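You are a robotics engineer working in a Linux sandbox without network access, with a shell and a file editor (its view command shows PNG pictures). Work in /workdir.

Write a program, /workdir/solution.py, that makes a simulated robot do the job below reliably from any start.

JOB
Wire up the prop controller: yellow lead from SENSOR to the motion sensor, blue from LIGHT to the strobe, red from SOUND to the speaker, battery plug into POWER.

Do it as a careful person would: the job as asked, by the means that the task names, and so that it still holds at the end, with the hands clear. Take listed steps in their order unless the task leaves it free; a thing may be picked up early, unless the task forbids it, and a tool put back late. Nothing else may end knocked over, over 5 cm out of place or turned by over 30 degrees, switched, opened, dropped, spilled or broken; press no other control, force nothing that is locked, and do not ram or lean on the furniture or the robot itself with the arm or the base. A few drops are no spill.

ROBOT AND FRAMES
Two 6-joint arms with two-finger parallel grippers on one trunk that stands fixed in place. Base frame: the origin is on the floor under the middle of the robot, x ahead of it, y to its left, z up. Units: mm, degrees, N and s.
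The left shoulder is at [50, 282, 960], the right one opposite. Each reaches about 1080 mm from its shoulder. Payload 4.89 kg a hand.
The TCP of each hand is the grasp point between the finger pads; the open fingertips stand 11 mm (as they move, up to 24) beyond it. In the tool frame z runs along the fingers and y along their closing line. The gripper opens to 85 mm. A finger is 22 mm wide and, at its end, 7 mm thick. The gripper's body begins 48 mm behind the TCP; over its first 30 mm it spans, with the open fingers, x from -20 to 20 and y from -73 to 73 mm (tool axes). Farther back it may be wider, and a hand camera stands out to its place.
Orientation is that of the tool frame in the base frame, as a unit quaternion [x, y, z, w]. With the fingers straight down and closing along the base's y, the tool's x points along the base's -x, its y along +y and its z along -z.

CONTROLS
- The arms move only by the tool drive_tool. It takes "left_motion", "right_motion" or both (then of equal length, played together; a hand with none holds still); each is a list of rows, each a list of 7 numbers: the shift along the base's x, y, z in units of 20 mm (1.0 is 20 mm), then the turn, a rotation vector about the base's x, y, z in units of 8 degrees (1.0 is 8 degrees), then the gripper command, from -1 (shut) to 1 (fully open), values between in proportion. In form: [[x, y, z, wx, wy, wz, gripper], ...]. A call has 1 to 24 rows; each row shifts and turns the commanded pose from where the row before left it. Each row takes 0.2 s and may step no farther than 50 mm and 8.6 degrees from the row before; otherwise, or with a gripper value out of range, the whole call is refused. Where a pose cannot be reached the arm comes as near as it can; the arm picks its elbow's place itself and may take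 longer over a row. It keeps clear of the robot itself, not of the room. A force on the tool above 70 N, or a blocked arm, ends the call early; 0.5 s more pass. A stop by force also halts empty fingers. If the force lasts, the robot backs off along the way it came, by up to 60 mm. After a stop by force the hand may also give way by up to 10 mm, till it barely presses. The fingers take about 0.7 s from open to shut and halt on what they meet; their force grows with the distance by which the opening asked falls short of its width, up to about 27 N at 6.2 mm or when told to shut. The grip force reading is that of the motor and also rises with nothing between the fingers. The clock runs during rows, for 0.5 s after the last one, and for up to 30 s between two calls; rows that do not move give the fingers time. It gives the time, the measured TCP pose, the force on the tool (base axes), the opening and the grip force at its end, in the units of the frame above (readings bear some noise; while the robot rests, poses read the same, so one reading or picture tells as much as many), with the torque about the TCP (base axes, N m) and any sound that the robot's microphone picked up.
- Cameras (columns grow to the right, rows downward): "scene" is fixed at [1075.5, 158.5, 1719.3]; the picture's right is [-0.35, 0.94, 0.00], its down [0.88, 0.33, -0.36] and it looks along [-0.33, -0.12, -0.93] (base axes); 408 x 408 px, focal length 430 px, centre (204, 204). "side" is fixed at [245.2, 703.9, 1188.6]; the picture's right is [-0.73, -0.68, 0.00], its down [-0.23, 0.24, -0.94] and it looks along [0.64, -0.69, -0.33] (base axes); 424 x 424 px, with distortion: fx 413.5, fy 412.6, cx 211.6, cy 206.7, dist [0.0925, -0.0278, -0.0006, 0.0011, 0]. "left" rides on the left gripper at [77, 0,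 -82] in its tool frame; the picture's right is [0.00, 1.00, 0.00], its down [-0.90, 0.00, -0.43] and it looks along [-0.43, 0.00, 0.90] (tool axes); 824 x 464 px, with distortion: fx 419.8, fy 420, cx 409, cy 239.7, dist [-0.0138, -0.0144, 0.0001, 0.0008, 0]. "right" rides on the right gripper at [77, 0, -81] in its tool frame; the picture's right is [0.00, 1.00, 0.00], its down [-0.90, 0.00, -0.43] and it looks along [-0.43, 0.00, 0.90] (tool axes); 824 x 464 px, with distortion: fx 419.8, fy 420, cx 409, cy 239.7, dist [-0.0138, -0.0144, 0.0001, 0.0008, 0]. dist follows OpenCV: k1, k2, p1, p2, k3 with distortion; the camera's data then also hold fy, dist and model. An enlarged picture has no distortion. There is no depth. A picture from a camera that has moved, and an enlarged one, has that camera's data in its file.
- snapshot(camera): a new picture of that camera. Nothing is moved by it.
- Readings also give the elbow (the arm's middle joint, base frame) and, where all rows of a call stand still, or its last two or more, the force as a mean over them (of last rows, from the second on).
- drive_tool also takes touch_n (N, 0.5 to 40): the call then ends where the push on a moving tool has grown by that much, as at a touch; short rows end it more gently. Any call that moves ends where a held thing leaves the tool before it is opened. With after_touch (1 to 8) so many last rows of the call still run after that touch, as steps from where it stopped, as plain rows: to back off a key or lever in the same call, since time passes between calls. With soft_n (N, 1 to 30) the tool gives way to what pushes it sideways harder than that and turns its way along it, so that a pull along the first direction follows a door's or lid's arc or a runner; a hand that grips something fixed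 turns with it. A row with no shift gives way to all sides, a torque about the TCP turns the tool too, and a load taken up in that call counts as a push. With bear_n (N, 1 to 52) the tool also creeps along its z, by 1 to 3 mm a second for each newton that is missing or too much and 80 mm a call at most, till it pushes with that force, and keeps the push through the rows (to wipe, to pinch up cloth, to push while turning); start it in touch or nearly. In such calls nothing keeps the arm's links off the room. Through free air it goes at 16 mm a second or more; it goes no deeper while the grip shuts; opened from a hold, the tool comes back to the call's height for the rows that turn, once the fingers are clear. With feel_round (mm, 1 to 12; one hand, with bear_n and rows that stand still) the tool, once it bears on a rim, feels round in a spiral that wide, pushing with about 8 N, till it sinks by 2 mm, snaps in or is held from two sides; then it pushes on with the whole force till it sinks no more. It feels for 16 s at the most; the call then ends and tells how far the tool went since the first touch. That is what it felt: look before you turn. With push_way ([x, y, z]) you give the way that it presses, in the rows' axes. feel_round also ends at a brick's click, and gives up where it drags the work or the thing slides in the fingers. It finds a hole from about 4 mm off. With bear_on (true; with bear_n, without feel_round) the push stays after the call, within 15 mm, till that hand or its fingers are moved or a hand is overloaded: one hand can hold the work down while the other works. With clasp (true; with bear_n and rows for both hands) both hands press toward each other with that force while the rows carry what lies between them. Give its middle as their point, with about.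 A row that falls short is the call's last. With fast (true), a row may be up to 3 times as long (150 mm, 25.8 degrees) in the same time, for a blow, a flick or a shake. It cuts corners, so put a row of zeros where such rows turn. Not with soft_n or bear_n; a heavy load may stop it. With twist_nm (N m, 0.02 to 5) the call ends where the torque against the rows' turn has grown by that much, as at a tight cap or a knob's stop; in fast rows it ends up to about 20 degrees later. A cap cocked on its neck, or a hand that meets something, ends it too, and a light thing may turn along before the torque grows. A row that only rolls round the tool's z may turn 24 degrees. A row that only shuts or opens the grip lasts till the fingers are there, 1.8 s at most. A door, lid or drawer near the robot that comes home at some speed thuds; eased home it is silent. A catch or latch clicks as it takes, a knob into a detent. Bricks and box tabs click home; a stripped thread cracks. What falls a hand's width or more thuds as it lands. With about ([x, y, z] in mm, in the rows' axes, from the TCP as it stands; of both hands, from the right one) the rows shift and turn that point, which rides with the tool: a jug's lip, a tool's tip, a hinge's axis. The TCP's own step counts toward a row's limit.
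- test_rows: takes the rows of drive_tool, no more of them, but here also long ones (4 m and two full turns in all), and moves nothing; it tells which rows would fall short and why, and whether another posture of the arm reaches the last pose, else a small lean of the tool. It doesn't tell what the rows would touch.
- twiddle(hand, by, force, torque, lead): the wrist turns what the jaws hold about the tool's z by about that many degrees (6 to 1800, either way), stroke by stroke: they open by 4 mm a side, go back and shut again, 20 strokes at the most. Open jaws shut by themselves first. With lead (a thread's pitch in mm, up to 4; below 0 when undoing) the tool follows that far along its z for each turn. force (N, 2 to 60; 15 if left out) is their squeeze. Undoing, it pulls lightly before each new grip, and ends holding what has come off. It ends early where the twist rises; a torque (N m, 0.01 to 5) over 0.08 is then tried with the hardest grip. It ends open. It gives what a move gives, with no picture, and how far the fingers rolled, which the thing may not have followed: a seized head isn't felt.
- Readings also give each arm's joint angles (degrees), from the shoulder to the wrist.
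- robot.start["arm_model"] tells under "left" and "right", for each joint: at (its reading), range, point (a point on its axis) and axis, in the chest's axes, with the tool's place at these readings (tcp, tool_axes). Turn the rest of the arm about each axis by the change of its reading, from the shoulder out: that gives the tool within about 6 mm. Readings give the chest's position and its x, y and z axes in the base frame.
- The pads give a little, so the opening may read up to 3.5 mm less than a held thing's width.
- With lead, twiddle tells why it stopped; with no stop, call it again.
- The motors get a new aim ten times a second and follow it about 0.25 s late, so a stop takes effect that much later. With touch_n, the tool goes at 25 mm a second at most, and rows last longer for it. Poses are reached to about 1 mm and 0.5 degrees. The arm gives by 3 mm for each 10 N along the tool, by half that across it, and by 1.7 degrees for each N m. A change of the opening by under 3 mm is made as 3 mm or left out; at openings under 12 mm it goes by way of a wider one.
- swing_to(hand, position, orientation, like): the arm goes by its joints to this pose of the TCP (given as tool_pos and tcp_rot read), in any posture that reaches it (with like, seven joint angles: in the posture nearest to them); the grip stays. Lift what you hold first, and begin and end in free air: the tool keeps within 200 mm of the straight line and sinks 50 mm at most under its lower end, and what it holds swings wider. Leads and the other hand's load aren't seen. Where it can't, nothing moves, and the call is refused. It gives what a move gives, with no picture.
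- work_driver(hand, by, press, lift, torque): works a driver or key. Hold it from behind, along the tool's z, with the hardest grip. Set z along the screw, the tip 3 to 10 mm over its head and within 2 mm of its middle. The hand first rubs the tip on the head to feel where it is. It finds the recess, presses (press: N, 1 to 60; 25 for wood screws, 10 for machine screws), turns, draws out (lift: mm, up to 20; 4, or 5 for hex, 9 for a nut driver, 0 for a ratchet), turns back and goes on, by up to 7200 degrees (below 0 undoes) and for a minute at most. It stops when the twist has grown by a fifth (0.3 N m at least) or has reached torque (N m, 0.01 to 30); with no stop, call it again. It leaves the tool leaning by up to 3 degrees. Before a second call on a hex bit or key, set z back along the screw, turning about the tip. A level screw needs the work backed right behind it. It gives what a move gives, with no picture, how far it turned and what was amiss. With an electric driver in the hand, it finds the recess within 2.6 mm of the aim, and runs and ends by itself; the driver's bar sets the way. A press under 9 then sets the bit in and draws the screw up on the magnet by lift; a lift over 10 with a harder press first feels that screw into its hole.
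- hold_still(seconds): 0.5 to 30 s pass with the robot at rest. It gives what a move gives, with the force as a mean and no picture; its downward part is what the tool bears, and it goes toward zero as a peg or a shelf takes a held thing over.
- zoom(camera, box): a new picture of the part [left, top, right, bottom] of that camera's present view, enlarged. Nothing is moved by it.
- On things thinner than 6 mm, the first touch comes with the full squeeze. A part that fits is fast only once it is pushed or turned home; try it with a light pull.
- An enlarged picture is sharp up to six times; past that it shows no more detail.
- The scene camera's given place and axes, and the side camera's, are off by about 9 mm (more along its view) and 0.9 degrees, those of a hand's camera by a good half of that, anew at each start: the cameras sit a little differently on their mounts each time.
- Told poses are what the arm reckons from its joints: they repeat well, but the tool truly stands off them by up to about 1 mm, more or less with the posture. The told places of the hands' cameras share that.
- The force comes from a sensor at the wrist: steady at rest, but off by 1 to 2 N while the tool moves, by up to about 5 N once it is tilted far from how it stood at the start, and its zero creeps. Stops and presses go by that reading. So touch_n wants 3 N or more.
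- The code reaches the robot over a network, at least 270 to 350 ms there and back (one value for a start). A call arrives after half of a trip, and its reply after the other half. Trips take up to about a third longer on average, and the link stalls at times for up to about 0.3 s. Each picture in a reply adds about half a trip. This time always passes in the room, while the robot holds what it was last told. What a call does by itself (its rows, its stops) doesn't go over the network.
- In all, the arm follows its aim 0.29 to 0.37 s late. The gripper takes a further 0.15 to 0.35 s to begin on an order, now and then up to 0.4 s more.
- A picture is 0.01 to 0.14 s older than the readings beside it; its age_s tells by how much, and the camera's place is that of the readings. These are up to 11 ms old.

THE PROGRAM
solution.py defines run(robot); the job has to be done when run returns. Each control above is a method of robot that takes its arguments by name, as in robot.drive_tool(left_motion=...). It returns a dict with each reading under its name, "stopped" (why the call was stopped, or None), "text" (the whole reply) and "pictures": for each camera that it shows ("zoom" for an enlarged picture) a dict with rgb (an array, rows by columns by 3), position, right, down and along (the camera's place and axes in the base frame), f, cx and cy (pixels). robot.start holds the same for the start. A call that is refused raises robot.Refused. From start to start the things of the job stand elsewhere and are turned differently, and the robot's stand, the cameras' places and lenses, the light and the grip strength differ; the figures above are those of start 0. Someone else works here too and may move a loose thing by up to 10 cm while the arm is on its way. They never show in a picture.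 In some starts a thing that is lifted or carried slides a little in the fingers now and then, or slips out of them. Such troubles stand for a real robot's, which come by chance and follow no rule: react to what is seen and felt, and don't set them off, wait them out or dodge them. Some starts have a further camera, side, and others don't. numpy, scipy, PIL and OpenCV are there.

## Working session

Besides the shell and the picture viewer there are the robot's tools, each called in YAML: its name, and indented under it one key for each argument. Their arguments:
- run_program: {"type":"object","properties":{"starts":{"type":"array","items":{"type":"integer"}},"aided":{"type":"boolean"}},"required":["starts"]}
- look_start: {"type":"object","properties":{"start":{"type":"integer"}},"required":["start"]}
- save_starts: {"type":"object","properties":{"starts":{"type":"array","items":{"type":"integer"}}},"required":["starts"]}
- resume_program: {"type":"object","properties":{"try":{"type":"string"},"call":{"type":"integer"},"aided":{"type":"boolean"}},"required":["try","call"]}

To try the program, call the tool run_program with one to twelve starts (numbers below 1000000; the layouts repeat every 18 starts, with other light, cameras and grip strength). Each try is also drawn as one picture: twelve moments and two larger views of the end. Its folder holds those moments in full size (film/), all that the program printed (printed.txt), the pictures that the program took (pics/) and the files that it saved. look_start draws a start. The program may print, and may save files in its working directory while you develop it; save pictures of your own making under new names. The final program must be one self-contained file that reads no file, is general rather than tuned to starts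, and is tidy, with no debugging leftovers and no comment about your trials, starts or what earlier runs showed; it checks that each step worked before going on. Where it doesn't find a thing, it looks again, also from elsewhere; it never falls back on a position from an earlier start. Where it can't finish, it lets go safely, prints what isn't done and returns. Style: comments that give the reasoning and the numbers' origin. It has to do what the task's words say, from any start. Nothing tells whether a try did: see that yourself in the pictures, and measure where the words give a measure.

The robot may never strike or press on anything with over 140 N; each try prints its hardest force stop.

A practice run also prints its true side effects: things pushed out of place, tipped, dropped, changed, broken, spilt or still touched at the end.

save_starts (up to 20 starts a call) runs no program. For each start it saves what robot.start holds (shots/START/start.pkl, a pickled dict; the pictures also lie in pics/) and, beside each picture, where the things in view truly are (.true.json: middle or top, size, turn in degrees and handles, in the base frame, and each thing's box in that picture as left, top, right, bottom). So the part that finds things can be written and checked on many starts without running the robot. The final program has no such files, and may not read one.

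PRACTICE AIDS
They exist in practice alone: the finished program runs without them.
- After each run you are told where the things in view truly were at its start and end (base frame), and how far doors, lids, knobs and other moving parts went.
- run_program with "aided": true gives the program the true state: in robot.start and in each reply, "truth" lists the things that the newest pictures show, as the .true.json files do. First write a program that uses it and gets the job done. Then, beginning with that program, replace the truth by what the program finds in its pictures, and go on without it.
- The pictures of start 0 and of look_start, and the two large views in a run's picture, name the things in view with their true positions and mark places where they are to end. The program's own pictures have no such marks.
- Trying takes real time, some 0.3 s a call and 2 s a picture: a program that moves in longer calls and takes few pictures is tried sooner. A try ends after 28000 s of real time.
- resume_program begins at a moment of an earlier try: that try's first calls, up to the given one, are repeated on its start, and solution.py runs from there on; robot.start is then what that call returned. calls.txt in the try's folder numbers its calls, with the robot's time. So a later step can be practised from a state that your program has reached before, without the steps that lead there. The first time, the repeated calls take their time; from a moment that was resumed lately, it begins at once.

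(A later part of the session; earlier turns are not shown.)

```bash
cd /workdir; cat src/p0_head.py src/p1_cam.py src/p2_board.py
```

```text
"""Wire up the prop controller.

The jacks face up and the plugs lie flat on the table.  A plug is therefore
taken with the fingers slanted along it, so that one quarter turn of the wrist
stands it on its pin with the hand on the robot's side of the board, clear of
the leads.  The holes leave under 1 mm of play, so the free hand's camera
measures the pin against the jack's ring before the plug is pushed home.

Lengths are in mm, angles in degrees, forces in N, places in the base frame.
"""
from collections import namedtuple
from dataclasses import dataclass, field, replace

import cv2
import numpy as np
from scipy import ndimage
from scipy.optimize import least_squares
from scipy.spatial import cKDTree
from scipy.spatial.transform import Rotation, Slerp

UP = np.array([0.0, 0.0, 1.0])
HANDS = ("left", "right")


class Failed(Exception):
    """A step did not work; the text says which."""


# ---------------------------------------------------------------- geometry

def unit(v):
    v = np.asarray(v, float)
    return v / np.maximum(np.linalg.norm(v, axis=-1, keepdims=True), 1e-12)


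def dot(a, b):
    return np.sum(a * b, -1)


def length(v):
    return np.linalg.norm(v, axis=-1)


def combinations(*choices):
    """One array per list of choices; together they run through all combinations."""
    return [a.ravel() for a in np.meshgrid(*choices, indexing="ij")]


def turn(rotvec):
    """Rotation matrix of a rotation vector in degrees."""
    return Rotation.from_rotvec(np.array(rotvec, float), degrees=True).as_matrix()


def turn_between(before, after):
    """Rotation vector that takes one orientation to the other."""
    return Rotation.from_matrix(after @ np.swapaxes(before, -1, -2)).as_rotvec(degrees=True)


def frame(z, x):
    """Orientation with this z axis and its x axis as near to x as can be."""
    z, x = np.broadcast_arrays(unit(z), x)
    x = unit(x - dot(x, z)[..., None] * z)
    return np.stack([x, np.cross(z, x), z], -1)


def heading(degrees):
    """Level unit vector(s), counted from the base's x towards its y."""
    a = np.radians(degrees)
    return np.stack([np.cos(a), np.sin(a), np.zeros_like(a)], -1)


def bearing(v):
    return float(np.degrees(np.arctan2(v[1], v[0])))


def angle_between(a, b):
    return float(np.degrees(np.arccos(np.clip(np.dot(unit(a), unit(b)), -1, 1))))


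def align(a, b):
    """Rotation vector of the smallest turn that takes direction a to direction b."""
    return unit(np.cross(a, b)) * angle_between(a, b)


def ramp(x, zero, one):
    """A soft threshold: 0 at `zero`, 1 at `one`."""
    return np.clip((x - zero) / (one - zero), 0, 1)


def box_distance(points, low, high):
    """Distance of points from an axis-parallel box, below 0 inside it."""
    out = np.maximum(np.subtract(low, points), np.subtract(points, high))
    return length(np.maximum(out, 0)) + np.minimum(out.max(-1), 0)


def box_hides(eye, points, low, high):
    """Whether an axis-parallel box stands between the eye and each point."""
    way = points - eye
    way = np.where(np.abs(way) < 1e-6, 1e-6, way)
    a, b = np.subtract(low, eye) / way, np.subtract(high, eye) / way
    enter, leave = np.minimum(a, b).max(-1), np.maximum(a, b).min(-1)
    return (enter < leave) & (enter < 1) & (leave > 0)


def hidden(eye, points, place, axes, boxes):
    """Whether any of the boxes, given in a frame of their own, hides each point."""
    eye, points = (eye - place) @ axes, (points - place) @ axes
    middle = points.reshape(-1, 3).mean(0)
    spread = np.abs(points - middle).reshape(-1, 3).max(0)
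    result = np.zeros(points.shape[:-1], bool)
    for low, high in boxes:
        if box_hides(eye, middle, low - spread, high + spread):  # else it is far from them all
            result |= box_hides(eye, points, low, high)
    return result


# ---------------------------------------------------------------- pictures

class View:
    """A picture with its camera, corrected for the camera's tint and its mount's error.

    The error is a shift and a rotation vector, both in the camera's own axes.
    """

    def __init__(self, camera, picture, mount, tint):
        self.camera = camera
        self.rgb = np.asarray(picture["rgb"] / tint, np.float32)
        self.focal = np.array([picture["f"], picture.get("fy", picture["f"])])
        self.centre = np.array([picture["cx"], picture["cy"]])
        self.dist = np.asarray(picture.get("dist", np.zeros(5)), float)
        self.told_place = np.asarray(picture["position"], float)
        self.told_axes = frame(picture["along"], picture["right"])
        self.screens = []  # (place, axes, boxes) of the things that block this view
        self.board = None
        self.remount(mount)

    def remount(self, mount):
        self.place = self.told_place + self.told_axes @ mount[:3]
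        self.axes = self.told_axes @ turn(mount[3:])

    def project(self, points):
        q = (np.asarray(points, float) - self.place) @ self.axes
        # The lens formula holds only within the field of view; what lies
        # farther out or behind is put well outside the picture.
        depth = np.maximum(q[..., 2], 1e-3)
        x, y = np.clip(q[..., 0] / depth, -1.4, 1.4), np.clip(q[..., 1] / depth, -1.1, 1.1)
        k1, k2, p1, p2, k3 = self.dist
        r = x * x + y * y
        gain = 1 + r * (k1 + r * (k2 + r * k3))
        bent = np.stack([x * gain + 2 * p1 * x * y + p2 * (r + 2 * x * x),
                         y * gain + 2 * p2 * x * y + p1 * (r + 2 * y * y)], -1)
        return self.centre + self.focal * bent

    def colours(self, pixels):
        """Colours at an array of pixel places that has two or more axes before the last."""
        at = pixels.reshape(len(pixels), -1, 2).astype(np.float32)
        found = cv2.remap(self.rgb, at, None, cv2.INTER_LINEAR, borderMode=cv2.BORDER_REPLICATE)
        return found.reshape(pixels.shape[:-1] + (3,))

    def frames(self, points):
        pixels = self.project(points)
        size = np.array(self.rgb.shape[1::-1])
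        return np.all((pixels > 1) & (pixels < size - 2), -1)

    def sees(self, points):
        """Whether each point is in the picture and behind none of the screens."""
        seen = self.frames(points)
        for place, axes, boxes in self.screens:
            seen &= ~hidden(self.place, points, place, axes, boxes)
        return seen

    def backed_by(self, points, colour):
        """Whether something of that colour is behind each point, so that its pixel tells nothing."""
        beyond = self.place + 3 * (points - self.place)
        return hidden(self.place, beyond, self.board.origin, self.board.axes, painted_boxes(colour))

    def tells(self, points, colour):
        return self.sees(points) & ~self.backed_by(points, colour)

    def grain(self, point):
        """The size of a pixel at this point."""
        return float(np.dot(point - self.place, self.axes[:, 2]) / self.focal[0])


def likeness(rgb, colour):
    """How much each pixel looks like a paint, from 0 to 1.

    Ratios of the channels keep their value in shade.  As logarithms of
    (red/green, blue/green) they measure: table (-0.1, -0.15), yellow
    (0.2, -1.0), blue (-0.35, 0.4), red (0.85, -0.2), the controller's orange
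    (0.55, -0.65), the board's wood (0.2, -0.4), black (0.03, -0.05).  The 8
    keeps the grain of dark pixels from counting.
    """
    r, g, b = np.moveaxis(np.log(rgb + 8), -1, 0)
    warm, cool = r - g, b - g
    if colour == "yellow":
        # Above the controller it turns orange, but stays poorer in blue than that.
        return np.maximum(ramp(cool, -0.45, -0.7) * ramp(warm, 0.48, 0.36),
                          ramp(cool + 0.45 * warm, -0.58, -0.72))
    if colour == "blue":
        # Above the controller it turns a dark violet.
        return np.maximum(ramp(cool - warm, 0.2, 0.45), ramp(cool, 0.15, 0.25))
    if colour == "red":
        return ramp(warm, 0.25, 0.5) * ramp(cool + 0.45 * warm, -0.22, -0.08)
    if colour == "orange":
        return ramp(warm, 0.3, 0.42) * ramp(cool + 0.45 * warm, -0.08, -0.22)
    # Black plastic reads 15 to 50, up to 90 where it shines, and is grey; the
    # table stays green and the wood brown in shade.
    grey = ramp(np.abs(cool - warm + 0.08), 0.3, 0.18) * ramp(-(warm + cool) / 2, 0.09, 0.05)
    return ramp(rgb.max(-1), 115, 90) * np.maximum(grey, ramp(rgb.max(-1), 34, 24))


# ---------------------------------------------------------------- the board

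# The board's own frame: origin on the table under the middle of the
# controller's row of jacks, x towards the far side of the boxes, y towards the
# battery.  The measures are triangulated from hand-camera pictures.
JACKS = {  # name: (place along the row, height, colour of the ring)
    "speaker": (-208.5, 55.0, "red"),
    "strobe": (-127.0, 41.0, "blue"),
    "SOUND": (-63.0, 45.0, "red"),
    "LIGHT": (-21.0, 45.0, "blue"),
    "SENSOR": (21.0, 45.0, "yellow"),
    "POWER": (63.0, 45.0, "black"),
    "motion sensor": (127.0, 41.0, "yellow"),
}
RING_RADIUS = 10.3  # of the painted ring, which has a thin white rim
# Weights of the log channels that rise from a ring's paint to its rim and box.
RIM_RISE = {"red": (0, 0.6, 0.4), "blue": (0.7, 0.3, 0), "yellow": (0, 0, 1), "black": (0.6, 0.4, 0)}
WHITE = np.array([172.0, 164.0, 148.0])  # the motion sensor's case in an average camera
BOARD_BOXES = [
    ((-38, -268, 0), (90, 260, 11)),   # the plank
    ((-28, -249, 0), (80, -168, 55)),  # speaker
    ((-28, -154, 0), (70, -100, 41)),  # strobe
    ((17, -139, 0), (41, -115, 55)),   # its dome
    ((-28, -86, 0), (56, 86, 45)),     # controller
    ((-28, 100, 0), (70, 154, 41)),    # motion sensor
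    ((17, 115, 0), (41, 139, 55)),     # its dome
    ((-28, 170, 0), (70, 237, 47)),    # battery
]
BATTERY_OUTLET = (70.0, 203.0, 25.0)  # where the black lead leaves it
TABLE_EDGE = -81.0  # the board is screwed down along the table's near edge


def painted_boxes(colour):
    """What has a plug's colour without being one: the rings, dark boxes and the floor."""
    boxes = [((-11, y - 11, z - 1), (11, y + 11, z)) for y, z, paint in JACKS.values() if paint == colour]
    if colour == "black":
        boxes += BOARD_BOXES[1:4] + [((-1000, -1000, -1), (TABLE_EDGE, 1000, 0))]
    return boxes


@dataclass
class Board:
    origin: np.ndarray
    yaw: float
    seated: set = field(default_factory=set)  # the jacks that hold a plug
    wary: bool = False  # whether the room in which their leads arch counts as taken

    @property
    def axes(self):
        return turn(UP * self.yaw)

    @property
    def table(self):
        return self.origin[2]

    def to_base(self, local):
        return self.origin + np.asarray(local, float) @ self.axes.T

    def to_local(self, points):
        return (np.asarray(points, float) - self.origin) @ self.axes

    def jack(self, name):
        along, height, _ = JACKS[name]
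        return self.to_base([0, along, height])

    def without(self, jack):
        return replace(self, seated=self.seated - {jack})

    def screen(self):
        return self.origin, self.axes, self.boxes()

    def boxes(self):
        """The plank, the boxes on it and the plugs that stand in the jacks."""
        boxes = list(BOARD_BOXES)
        for name in sorted(self.seated):
            y, z, _ = JACKS[name]
            boxes.append(((-8, y - 8, z), (8, y + 8, z + BODY_LENGTH)))
            boxes.append(((-4, y - 4, z), (4, y + 4, z + BODY_LENGTH + 25)))  # sleeve and lead
            if self.wary:
                boxes.append(((-10, y - 15, 0), (70, y + 15, z + BODY_LENGTH + 45)))
        return boxes

    def distance(self, points):
        local = self.to_local(points)
        return np.min([box_distance(local, low, high) for low, high in self.boxes()], 0)

    def above_table(self, points, cover=0.0):
        """Distance of points from the table, or from a layer that covers it."""
        local = self.to_local(points)
        return np.maximum(local[..., 2] - cover, TABLE_EDGE - local[..., 0])


def level_grid(low, high, pitch, height):
    x, y = np.meshgrid(np.arange(low[0], high[0], pitch), np.arange(low[1], high[1], pitch),
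                       indexing="ij")
    return np.stack([x, y, np.full_like(x, height, float)], -1)


def spot_board(view, tables):
    """The board's rough pose from one picture, or None.

    Each blue disc is tried as the LIGHT jack, at each yaw and at each of the
    given table heights, against the pattern of rings on an orange box.
    """
    pitch, low = 2.5, np.array([250.0, -900.0])
    marks = [(0, y, z, colour) for y, z, colour in JACKS.values() if colour != "black"]
    marks += [(x, y, 45, "orange") for x, y in ((0, -42), (0, 42), (22, -70), (22, 70))]
    spots = np.array([m[:3] for m in marks], float) - [0, *JACKS["LIGHT"][:2]]
    yaws = np.arange(-180, 180, 1.0)
    spots = spots @ turn(yaws[:, None] * UP).transpose(0, 2, 1)
    best, best_score = None, 0.6
    for table in tables:
        grid = level_grid(low, (1400, 900), pitch, table + JACKS["LIGHT"][1])
        rgb, framed = view.colours(view.project(grid)), view.frames(grid)
        maps = {colour: ndimage.gaussian_filter(likeness(rgb, colour) * framed, 4 / pitch)
                for colour in ("red", "blue", "yellow", "orange")}
        peaks = (maps["blue"] > 0.5) & (maps["blue"] == ndimage.maximum_filter(maps["blue"], 7))
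        for light in grid[peaks][:60]:
            # Marks at other heights are followed along their rays to this plane.
            rays = light + spots - view.place
            cells = (view.place + rays * (light[2] - view.place[2]) / rays[..., 2:])[..., :2]
            cells = (cells - low) / pitch
            score = np.mean([ndimage.map_coordinates(maps[mark[3]], cells[:, k].T, order=1)
                             for k, mark in enumerate(marks)], 0)
            if score.max() > best_score:
                best_score, yaw = score.max(), yaws[score.argmax()]
                best = Board(light - turn(UP * yaw) @ [0, *JACKS["LIGHT"][:2]], yaw)
    return best


def read_tint(views, board):
    """A camera's gain in each channel, from the motion sensor's white case."""
    case = board.to_base(level_grid((-26, 102), (68, 152), 3, JACKS["motion sensor"][1]))
    pixels = [view.colours(view.project(case))[view.sees(case)] for view in views]
    return np.median(np.concatenate(pixels), 0) / WHITE


def find_ring(view, name, guess, reach=5.0, share=0.4):
    """The middle of a jack's ring near a guess, at the guess's height, or None.

    A circle is fitted to the paint's edge.  A plug or a lead may hide part of
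    that, but at least `share` of it has to show.
    """
    pitch = 0.2
    span = RING_RADIUS + reach + 3
    grid = guess + level_grid((-span, -span), (span, span), pitch, 0)
    blur = max(0.25, 0.4 * view.grain(guess)) / pitch
    white = np.log(view.colours(view.project(grid)) + 40) @ RIM_RISE[JACKS[name][2]]
    white = ndimage.gaussian_filter(white, blur)
    spokes = heading(np.arange(0, 360, 5.0))[:, :2]
    seen = view.sees(guess + RING_RADIUS * np.pad(spokes, ((0, 0), (0, 1))) + 0.5 * UP)
    if seen.mean() < share:
        return None
    spokes = spokes[seen]

    def rise(centres, radii):
        def at(r):
            cells = (centres + spokes[:, None] * r[:, None] + span) / pitch
            return ndimage.map_coordinates(white, np.moveaxis(cells, -1, 0), order=1)
        return at(radii + blur * pitch) - at(radii - blur * pitch)

    tries = level_grid((-reach, -reach), (reach, reach), 0.4, 0)[..., :2].reshape(-1, 1, 1, 2)
    votes = np.clip(rise(tries, np.array([RING_RADIUS - 0.2])), -0.05, 0.15).mean((1, 2))
    centre = tries[votes.argmax(), 0, 0]
    radii = RING_RADIUS + np.arange(-1.8, 1.2, 0.05)
    model = np.column_stack([spokes, np.ones(len(spokes))])
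    for _ in range(2):
        rises = rise(centre, radii)
        edge = radii[rises.argmax(1)]
        fit = least_squares(lambda v: model @ v - edge, [0, 0, np.median(edge)],
                            loss="cauchy", f_scale=0.12)
        centre = centre + fit.x[:2]
    on_rim = (np.abs(fit.fun) < 0.3) & (rises.max(1) > 0.03)
    if on_rim.sum() < share * 72 or not -1.3 < fit.x[2] - RING_RADIUS < 0.6:
        return None
    return guess + [*centre, 0]


def register(view, board, names, share=0.4):
    """Shift a view's camera so that it sees the named rings where they are.

    This takes out what is left of the arm's and the mount's errors near those
    rings.  Returns whether any of them was found.
    """
    rings = [(board.jack(name), find_ring(view, name, board.jack(name), share=share)) for name in names]
    misses = [jack - ring for jack, ring in rings if ring is not None]
    if misses:
        view.place = view.place + np.median(misses, 0)
    return bool(misses)


def adjust(board, mounts, sightings):
    """Fit the board's pose and the cameras' mount errors to the rings seen.

    sightings: (view, jack's name, pixel).  Returns the board, the mounts and
    the typical miss in mm.
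    """
    cameras = sorted({view.camera for view, _, _ in sightings})
    # The task gives about 9 mm and 0.9 degrees for the scene camera's error,
    # and a good half of that for a hand camera's.
    doubt = np.array([[9] * 3 + [0.9] * 3 if c == "scene" else [5] * 3 + [0.5] * 3 for c in cameras])

    def misses(v):
        trial, errors = Board(v[:3], v[3]), v[4:].reshape(-1, 6)
        out = []
        for view, name, pixel in sightings:
            view.remount(errors[cameras.index(view.camera)])
            jack = trial.jack(name)
            out.append((view.project(jack) - pixel) * view.grain(jack))
        return np.concatenate(out + [0.3 * (errors / doubt).ravel()])

    first = np.concatenate([board.origin, [board.yaw]] + [mounts[c] for c in cameras])
    fit = least_squares(misses, first, loss="soft_l1", f_scale=0.5)
    miss = float(np.median(np.abs(misses(fit.x)[:2 * len(sightings)])))
    return (Board(fit.x[:3], fit.x[3]),
            {**mounts, **dict(zip(cameras, fit.x[4:].reshape(-1, 6)))}, miss)
```

```bash
cd /workdir; cat src/p3_plug.py src/p4_arm.py
```

```text
# ---------------------------------------------------------------- plugs

# Measured in close-ups: a body whose section is a square with round corners,
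# a tapered sleeve behind it, and a round pin (length, radius) in front.
BODY_LENGTH, BODY_HALF, CORNER_RADIUS = 27.2, 7.0, 4.2
SLEEVE_LENGTH, SLEEVE_RADII = 9.2, (4.0, 2.8)
PINS = {"yellow": (13.0, 1.7), "blue": (13.0, 1.7), "red": (29.0, 3.1), "black": (9.0, 2.7)}
LEAD_RADIUS = 2.25


@dataclass
class Plug:
    colour: str
    face: np.ndarray  # where the pin leaves the body
    axis: np.ndarray  # towards the pin's tip
    flat: np.ndarray  # roughly the normal of one flat side
    score: float = 0.0

    def at(self, along):
        return self.face + np.multiply.outer(along, self.axis)

    @property
    def pin(self):
        return PINS[self.colour][0]

    @property
    def tip(self):
        return self.at(self.pin)

    @property
    def middle(self):
        return self.at(-BODY_LENGTH / 2)

    @property
    def tail(self):
        return self.at(-BODY_LENGTH - SLEEVE_LENGTH)

    def to_tool(self, place, axes):
        return self.to_base(-place @ axes, axes.T)

    def to_base(self, place, axes):
        return replace(self, face=place + axes @ self.face, axis=axes @ self.axis,
                       flat=axes @ self.flat)


# Spots at which a plug shows its colour (weight above 0) or doesn't: along the
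# axis from the face, across it, weight.  Sleeve and pin tell tail from tip.
SPOTS = np.array([(s, c, 1) for s in (-24.5, -19, -13.5, -8, -2.5) for c in (-5, 0, 5)]
                 + [(s, 0, 2) for s in (-30, -33, -36)]
                 + [(s, c, -1) for s in (-23, -17, -10, -4) for c in (-10.3, 10.3)]
                 + [(s, c, -1) for s in (-30, -35) for c in (-6.3, 6.3)]
                 + [(2.5, c, -1.5) for c in (-5.3, 5.3)] + [(s, 0, -1) for s in (4, 8, 18)])


def match(views, colour, faces, axes):
    """How well each of many poses of a plug fits the colours in the views, up to 1."""
    along, across, weight = SPOTS.T
    sums, counts = np.zeros((2, len(faces))), np.zeros((2, len(faces)))
    sides = np.array([weight * (weight > 0), -weight * (weight < 0)])
    for view in views:
        sight = unit(faces - view.place)
        side = unit(np.cross(axes, sight))
        slant = np.abs(np.sum(axes * sight, -1))[:, None]
        # Seen at a slant, the body's ends reach farther along its axis.
        bulge = slant / np.sqrt(np.maximum(1 - slant ** 2, 0.05))
        bulge = bulge * np.sqrt(np.maximum((BODY_HALF + 1) ** 2 - across ** 2, 0))
        shifted = along + bulge * (weight < 0) * np.sign(along + BODY_LENGTH / 2)
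        spots = faces[:, None] + shifted[..., None] * axes[:, None] + across[:, None] * side[:, None]
        seen = view.tells(spots, colour)
        sums += sides @ (likeness(view.colours(view.project(spots)), colour) * seen).T
        counts += sides @ seen.T
    shares = sums / np.maximum(counts, 1e-6)
    # A plug of which little can be seen does not count as a good fit.
    enough = ramp((counts / sides.sum(1)[:, None]).min(0), 0.1, 0.55)
    return (shares[0] - shares[1]) * enough


def best_match(views, colour, middles, axes, flat=UP):
    """The best of all pairs of a body's middle and a direction."""
    middles, axes = np.repeat(middles, len(axes), 0), np.tile(axes, (len(middles), 1))
    faces = middles + axes * BODY_LENGTH / 2
    scores = match(views, colour, faces, axes)
    # Poses a millimetre apart fit alike; the middle of those is the best guess.
    k = scores.argmax()
    alike = ((scores > scores[k] - 0.02) & (axes @ axes[k] > 0.9)
             & (np.linalg.norm(middles - middles[k], axis=1) < 5))
    return Plug(colour, faces[alike].mean(0), unit(axes[alike].mean(0)), flat, float(scores[k]))


def directions(tilts, pitch):
    """Unit vectors about `pitch` degrees apart, at each of some tilts from the level."""
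    return np.concatenate([
        np.cos(tilt) * heading(np.linspace(0, 360, int(360 * np.cos(tilt) / pitch) + 1, endpoint=False))
        + np.sin(tilt) * UP for tilt in np.radians(tilts)])


def refine(views, plug, reach, swing):
    """The best match among poses shifted level by up to `reach` and turned by up to `swing`."""
    shifts = level_grid((-reach, -reach), (reach + 0.1, reach + 0.1), max(1.0, reach / 6), 0)
    hinge = frame(plug.axis, plug.flat)[:, 0]
    axes = turn(np.linspace(-swing, swing, 7)[:, None] * hinge) @ plug.axis
    return best_match(views, plug.colour, plug.middle + shifts.reshape(-1, 3), axes, plug.flat)


def thick_spots(view, colour, board):
    """Places on the table where the colour shows a patch as thick as a plug, but no larger."""
    pitch = 2.0
    grid = board.to_base(level_grid((-200, -520), (480, 520), pitch, BODY_HALF))
    like = likeness(view.colours(view.project(grid)), colour)
    like *= view.frames(grid) & ~view.backed_by(grid, colour)
    # Blurred so, a body stands out by 0.65 and a lead by 0.4.
    bump = ndimage.gaussian_filter(like, 3.5 / pitch) - ndimage.gaussian_filter(like, 16 / pitch)
    peaks = (bump > 0.42) & (bump == ndimage.maximum_filter(bump, 11))
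    return grid[peaks][np.argsort(-bump[peaks])][:20]


def find_plugs(views, colour, board, anywhere=False):
    """The loose plugs of a colour, the best fitting first.

    They are sought lying level on the table or the board, and with `anywhere`
    also leaning on something or hanging by their lead.
    """
    standing = [board.jack(name) + UP * BODY_LENGTH / 2 for name in board.seated]
    axes = directions(np.arange(-90, 91, 18) if anywhere else [0], 15)
    plugs = []
    for view in views:
        for spot in thick_spots(view, colour, board):
            ray = (view.place - spot) / (view.place[2] - spot[2])
            middles = spot + np.arange(0, 90, 3.7)[:, None] * ray
            gap = np.minimum(board.distance(middles), board.above_table(middles))
            seen = np.array([v.tells(middles, colour) for v in views])
            shown = np.array([likeness(v.colours(v.project(middles[None]))[0], colour) for v in views])
            # It takes two views to tell where a plug is that doesn't lie on anything.
            placed = (gap < BODY_HALF + 2.5) | (anywhere & (seen.sum(0) > 1))
            middles = middles[placed & (gap > 3) & seen.any(0) & np.all(~seen | (shown > 0.3), 0)]
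            if not len(middles) or any(length(middles - plug).min() < 14 for plug in standing):
                continue
            plug = best_match(views, colour, middles, axes)
            if plug.score > 0.4:
                plug.flat = UP if abs(plug.axis[2]) < 0.9 else board.axes[:, 0]
                plugs.append(refine(views, refine(views, plug, 6, 18), 2, 6))
    plugs.sort(key=lambda p: -p.score)
    return [p for k, p in enumerate(plugs)
            if p.score > 0.6 and all(length(p.middle - q.middle) > 15 for q in plugs[:k])]


def outline(plug, eye):
    """Pieces of the plug's outline as seen from the eye.

    Returns for each its place in the frame (across, depth, axis), its
    direction, a point inside the plug, half its length and whether it is on
    the pin; and that frame.
    """
    sight = unit(plug.middle - eye)
    axes = frame(plug.axis, np.cross(plug.axis, sight))
    slant = float(np.dot(plug.axis, sight))
    lean = np.sqrt(max(1 - slant ** 2, 0.02))
    bulge = abs(slant) / lean
    normals = heading(np.arange(1.5, 360, 3.0))
    roll = turn(UP * bearing(plug.flat @ axes))
    section = (np.sign(normals) * (BODY_HALF - CORNER_RADIUS) + normals * CORNER_RADIUS) @ roll.T
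    normals = normals @ roll.T
    pin_length, pin_radius = PINS[plug.colour]
    taper = (SLEEVE_RADII[0] - SLEEVE_RADII[1]) / SLEEVE_LENGTH
    pieces = []
    for side in (-1, 1):
        widest = section[(side * normals[:, 0]).argmax()]
        for s in np.linspace(3.5 - BODY_LENGTH, -3.2, 7):
            pieces.append((widest + s * UP, UP, s * UP, 1.5, False))
        for back in np.arange(SLEEVE_LENGTH - 2, 1.5 + 6 * bulge, -3):
            s, r = -BODY_LENGTH - back, SLEEVE_RADII[0] - taper * back
            pieces.append(((side * r, 0, s), (side * taper, 0, 1), s * UP, 1.2, False))
        for s in np.arange(pin_length - 2.8, 1.5 + 6.5 * bulge, -2.5):
            pieces.append(((side * pin_radius, 0, s), UP, s * UP, 1.2, True))
    # At each end one half of the section is in outline.  Its edge is rounded
    # off by 1.2 mm.
    for out, s, stem in ((1, -1.2, pin_radius), (-1, 1.2 - BODY_LENGTH, SLEEVE_RADII[0])):
        half = normals[:, 1] * out * slant * np.dot(axes[:, 1], sight) <= 0
        rim, facing = (section - 1.2 * normals)[half], normals[half]
        for across in (-5.0, -4.0, -3.0, 3.0, 4.0, 5.0):
            if abs(across) > stem + 0.7:
                k = np.abs(rim[:, 0] - across).argmin()
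                normal = unit(facing[k] * abs(slant) + out * lean * abs(facing[k, 1]) * UP)
                pieces.append((rim[k] + s * UP + 1.2 * normal, np.cross(UP, facing[k]),
                               -BODY_LENGTH / 2 * UP, 0.4, False))
    return [np.array(column) for column in zip(*pieces)] + [axes]


def find_edges(view, plug, reach, with_pin):
    """Look across each piece of the outline for the plug's true edge.

    Returns, for the pieces in view, their places, the frame of those places,
    and the edges' pixels, outward normals and weights.
    """
    local, way, inner, half, on_pin, axes = outline(plug, view.place)
    points = plug.face + local @ axes.T
    grain = view.grain(plug.middle)
    pixels = view.project(points)
    tangent = unit(view.project(points + 0.1 * way @ axes.T) - pixels)
    normal = tangent[:, ::-1] * [1, -1]
    outward = np.sum(normal * (pixels - view.project(plug.face + inner @ axes.T)), 1)
    normal *= np.sign(outward)[:, None]

    step = 0.05
    gap = int(max(0.25, grain) / step)
    border = 3 * gap + 36
    offsets = np.arange(-int(reach / step) - border, int(reach / step) + border + 1) * step
    runs = np.linspace(-1, 1, 9)[None, :, None] * half[:, None, None] * tangent[:, None]
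    samples = (pixels[:, None, None] + runs[:, None] / grain
               + offsets[None, :, None, None] * normal[:, None, None] / grain)
    rgb = ndimage.gaussian_filter1d(view.colours(samples).mean(2), gap / 2, axis=1)

    def shifted(values, by):
        return values[:, border + by:values.shape[1] - border + by]

    change = shifted(rgb, gap) - shifted(rgb, -gap)
    contrast = np.linalg.norm(change / (shifted(rgb, 3 * gap) + shifted(rgb, -3 * gap) + 40), axis=-1)
    like = likeness(rgb, plug.colour)
    # A flank mirrors its surroundings, so the paint may show only farther in.
    inside = np.max([shifted(like, -3 * gap - k) * (1 - k / 90) for k in (0, 12, 24, 36)], 0)
    painted = (0.25 + 0.75 * inside) * (1 - 0.7 * shifted(like, 3 * gap))
    strength = contrast * np.where(on_pin[:, None], 1.0, painted)
    offsets = shifted(offsets[None], 0)[0]
    found = (strength * np.exp(-0.7 * (offsets / reach) ** 2)).argmax(1)
    # The paint picks the edge; its place is where the contrast alone peaks.
    near = np.abs(np.arange(len(offsets)) - found[:, None]) <= gap
    peak = (contrast * near).argmax(1)
    weight = ramp(strength[np.arange(len(found)), found], 0.02, 0.12)
    margin = unit((local - inner) @ axes.T)
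    seen = view.sees(points + margin) & view.sees(points - margin) & (with_pin | ~on_pin)
    edges = pixels + normal * offsets[peak, None] / grain
    return local[seen], axes, edges[seen], normal[seen], weight[seen]


def fit_plug(views, plug, place_doubt=10.0, axis_doubt=20.0):
    """Fit a plug's pose to its edges in the views, from a guess good to 2 mm.

    One view tells little about depth, so the doubts say how far the guess may
    be off along x, y and z.  The score is the share of the outline found.
    """
    guess = plug
    for reach, with_pin in ((3.0, False), (1.6, False), (0.9, True), (0.6, True)):
        found = [find_edges(view, plug, reach, with_pin) for view in views]
        weights = np.concatenate([f[4] for f in found])
        hinges = frame(plug.axis, plug.flat)
        slack = max(0.12, reach / 8)

        def moved(v):
            swing = turn(hinges @ v[3:])
            return plug.middle + v[:3] + swing @ (plug.face - plug.middle), swing

        def gaps(v):
            face, swing = moved(v)
            return np.concatenate([
                np.sum((view.project(face + local @ (swing @ axes).T) - edges) * normal, 1)
                * view.grain(face) for view, (local, axes, edges, normal, _) in zip(views, found)])

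        def misses(v):
            off = (plug.middle + v[:3] - guess.middle) / place_doubt
            lean = np.degrees(moved(v)[1] @ plug.axis - guess.axis) / axis_doubt
            gap = gaps(v) / slack
            return np.concatenate([np.sign(gap) * np.sqrt(weights * np.log1p(gap ** 2)), off, lean,
                                   v[5:] / 8])

        v = least_squares(misses, np.zeros(6), x_scale=[1, 1, 1, 3, 3, 8]).x
        hits = np.sum(weights * (np.abs(gaps(v)) < 0.35))
        face, swing = moved(v)
        plug = Plug(plug.colour, face, swing @ plug.axis, swing @ plug.flat,
                    float(hits / max(len(weights), 12)))
    return plug


# ---------------------------------------------------------------- the arms' shape

# The left arm's measures, from robot.start["arm_model"]; the right arm mirrors it.
ARM_BASE = np.array([60.0, 420.0, 960.0])
UPPER_ARM, FOREARM, SIDE_STEP, WRIST_LINK, HAND_LENGTH = 425.0, 392.2, 134.0, 100.0, 242.1
JOINT_RANGES = np.array([(-95, 112), (-90, 164), (-66, 273), (10, 170), (-175, 175)])
FINGERTIP, FINGER_HALF = 24.0, 11.0  # how far the nearly shut fingers reach; half their width
PROPS_HEIGHT = 35.0  # of the things that lie about beside the board
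# Balls that cover the hand (tool frame) and then the arm, and their radii.
HAND_BALLS = np.array([(0, -28, -8), (0, 28, -8), (0, -38, -58), (0, 38, -58), (0, 0, -110),
                       (82, 0, -97)])
BALL_RADII = np.array([32, 32, 42, 42, 55, 24] + [45] * 3 + [50] * 5 + [48] * 5 + [68] * 6)

Posture = namedtuple("Posture", "slack roll balls")


def posture(hand, places, axes):
    """The arm's elbow-up posture at tool poses.

    slack: how far it is from its limits, in mm of reach with a joint's degree
    counted as 3 mm; roll: the last joint's angle; balls: the middles of the
    balls that cover it.
    """
    mirror = np.array([1, 1 if hand == "left" else -1, 1])
    x, z = axes[..., 0] * mirror, axes[..., 2] * mirror
    wrist = places * mirror - HAND_LENGTH * z - ARM_BASE
    aside = np.arcsin(SIDE_STEP / np.maximum(length(wrist[..., :2]), SIDE_STEP))
    ahead = heading(np.degrees(np.arctan2(wrist[..., 1], wrist[..., 0]) + aside))
    normal = np.cross(UP, ahead)  # of the plane in which the arm bends
    link = unit(np.cross(z, normal))
    knuckle = wrist - WRIST_LINK * link
    out, high = dot(knuckle, ahead), knuckle[..., 2]
    reach = np.hypot(out, high)

    def corner(a, b, opposite):
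        return np.arccos(np.clip((a * a + b * b - opposite * opposite) / (2 * a * b), -1, 1))

    lean = np.arctan2(out, high) - corner(UPPER_ARM, reach, FOREARM)
    bend = np.pi - corner(UPPER_ARM, FOREARM, reach)
    pitch = np.pi / 2 + lean + bend - np.arctan2(dot(link, ahead), link[..., 2])
    roll = np.arctan2(-dot(np.cross(link, x), z), -dot(link, x))
    joints = np.degrees(np.stack([lean, bend, pitch, np.arccos(-dot(z, normal)), roll], -1))
    spare = np.minimum(joints - JOINT_RANGES[:, 0], JOINT_RANGES[:, 1] - joints).min(-1)
    slack = np.minimum(UPPER_ARM + FOREARM - reach, 3 * spare)

    elbow = UPPER_ARM * (np.sin(lean)[..., None] * ahead + np.cos(lean)[..., None] * UP)
    fore_end = knuckle + SIDE_STEP * normal
    arm = [wrist + s * z for s in (95, 45, -15)]
    arm += [knuckle + s * link for s in (45, -15)] + [knuckle + s * normal for s in (50, 100, 145)]
    arm += [elbow + s * (fore_end - elbow) for s in np.linspace(0.15, 0.85, 5)]
    arm += [elbow] + [s * elbow - SIDE_STEP * normal for s in np.linspace(0.2, 1, 5)]
    balls = np.concatenate([places[..., None, :] + HAND_BALLS @ np.swapaxes(axes, -1, -2),
                            (np.stack(arm, -2) + ARM_BASE) * mirror], -2)
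    return Posture(slack, joints[..., 4] * mirror[1], balls)


def hand_boxes(opening):
    """Boxes that cover the hand, in the tool frame: four of the fingers, four
    of their linkage, then those of the gripper's body and of the camera."""
    half, w = opening / 2, FINGER_HALF
    tip = FINGERTIP - 13 * ramp(opening, 20, 85) ** 2  # the fingers swing back as they open
    boxes = []
    for x, y, z in ((w, (half, half + 7), (tip - 7, tip)),
                    (w, (half, half + 13), (tip - 37, tip - 7)),
                    (14, (half, half + 36), (tip - 68, tip - 37)),
                    (20, (0, 73), (-80, -44))):
        boxes += [((-x, y[0], z[0]), (x, y[1], z[1])), ((-x, -y[1], z[0]), (x, -y[0], z[1]))]
    return boxes + [((-38, -40, -145), (38, 40, -80)), ((-54, -20, -117), (-28, 20, -80)),
                    ((38, -12, -115), (99, 12, -90))]


def box_edges(low, high, pitch):
    """Points along the edges of a box."""
    lines = [np.linspace(a, b, int((b - a) / pitch) + 2) for a, b in zip(low, high)]
    points = np.column_stack(combinations(*lines))
    return points[((points == low) | (points == high)).sum(1) >= 2]


def clearance(board, hand, places, axes, opening):
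    """The room that hand and arm have at tool poses, less what each part should keep.

    The fingers may come right down to the work; the bulky parts keep some
    millimetres from the board and stay above whatever lies on the table.
    """
    room = []
    for k, (low, high) in enumerate(hand_boxes(opening)):
        pitch, margin, cover = (8, 0, 0) if k < 4 else (20, 3, 0) if k < 6 else (25, 5, PROPS_HEIGHT)
        points = places[..., None, :] + box_edges(low, high, pitch) @ np.swapaxes(axes, -1, -2)
        room.append(np.minimum(board.distance(points), board.above_table(points, cover)).min(-1) - margin)
    arm = slice(len(HAND_BALLS), None)
    balls = posture(hand, places, axes).balls[..., arm, :]
    gaps = np.minimum(board.distance(balls), board.above_table(balls, PROPS_HEIGHT))
    return np.min(room + [(gaps - BALL_RADII[arm] - 8).min(-1)], 0)


def arms_gap(balls, others):
    """The least distance between two arms, given by their balls."""
    gaps = length(balls[..., :, None, :] - others) - BALL_RADII[:, None] - BALL_RADII
    return gaps.min((-1, -2))


def sweep(hand, start, goal, pivot=0.0, count=120):
    """Poses between two, with the point `pivot` along the tool's z going straight.

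    The roll is spread evenly over the last joint's angle, so that the wrist
    takes the way round that its range allows.
    """
    s = np.linspace(0, 1, count)[:, None]
    axes = turn(s * align(start[1][:, 2], goal[1][:, 2])) @ start[1]
    first, last = (place + pivot * rot[:, 2] for place, rot in (start, goal))
    places = first + s * (last - first) - pivot * axes[..., 2]
    rolls = (1 - s) * posture(hand, *start).roll + s * posture(hand, *goal).roll
    return places, axes @ turn((rolls - posture(hand, places, axes).roll[:, None]) * UP)


def paced(places, axes, pace):
    """Poses one row apart (`pace` mm or 7 degrees) along many close ones, without the first."""
    effort = np.maximum(length(np.diff(places, axis=0)) / pace,
                        length(turn_between(axes[:-1], axes[1:])) / 7)
    effort = np.concatenate([[0], np.cumsum(effort + 1e-9)])
    marks = np.linspace(0, effort[-1], int(effort[-1]) + 2)[1:]
    return (np.column_stack([np.interp(marks, effort, column) for column in places.T]),
            Slerp(effort, Rotation.from_matrix(axes))(marks).as_matrix())
```

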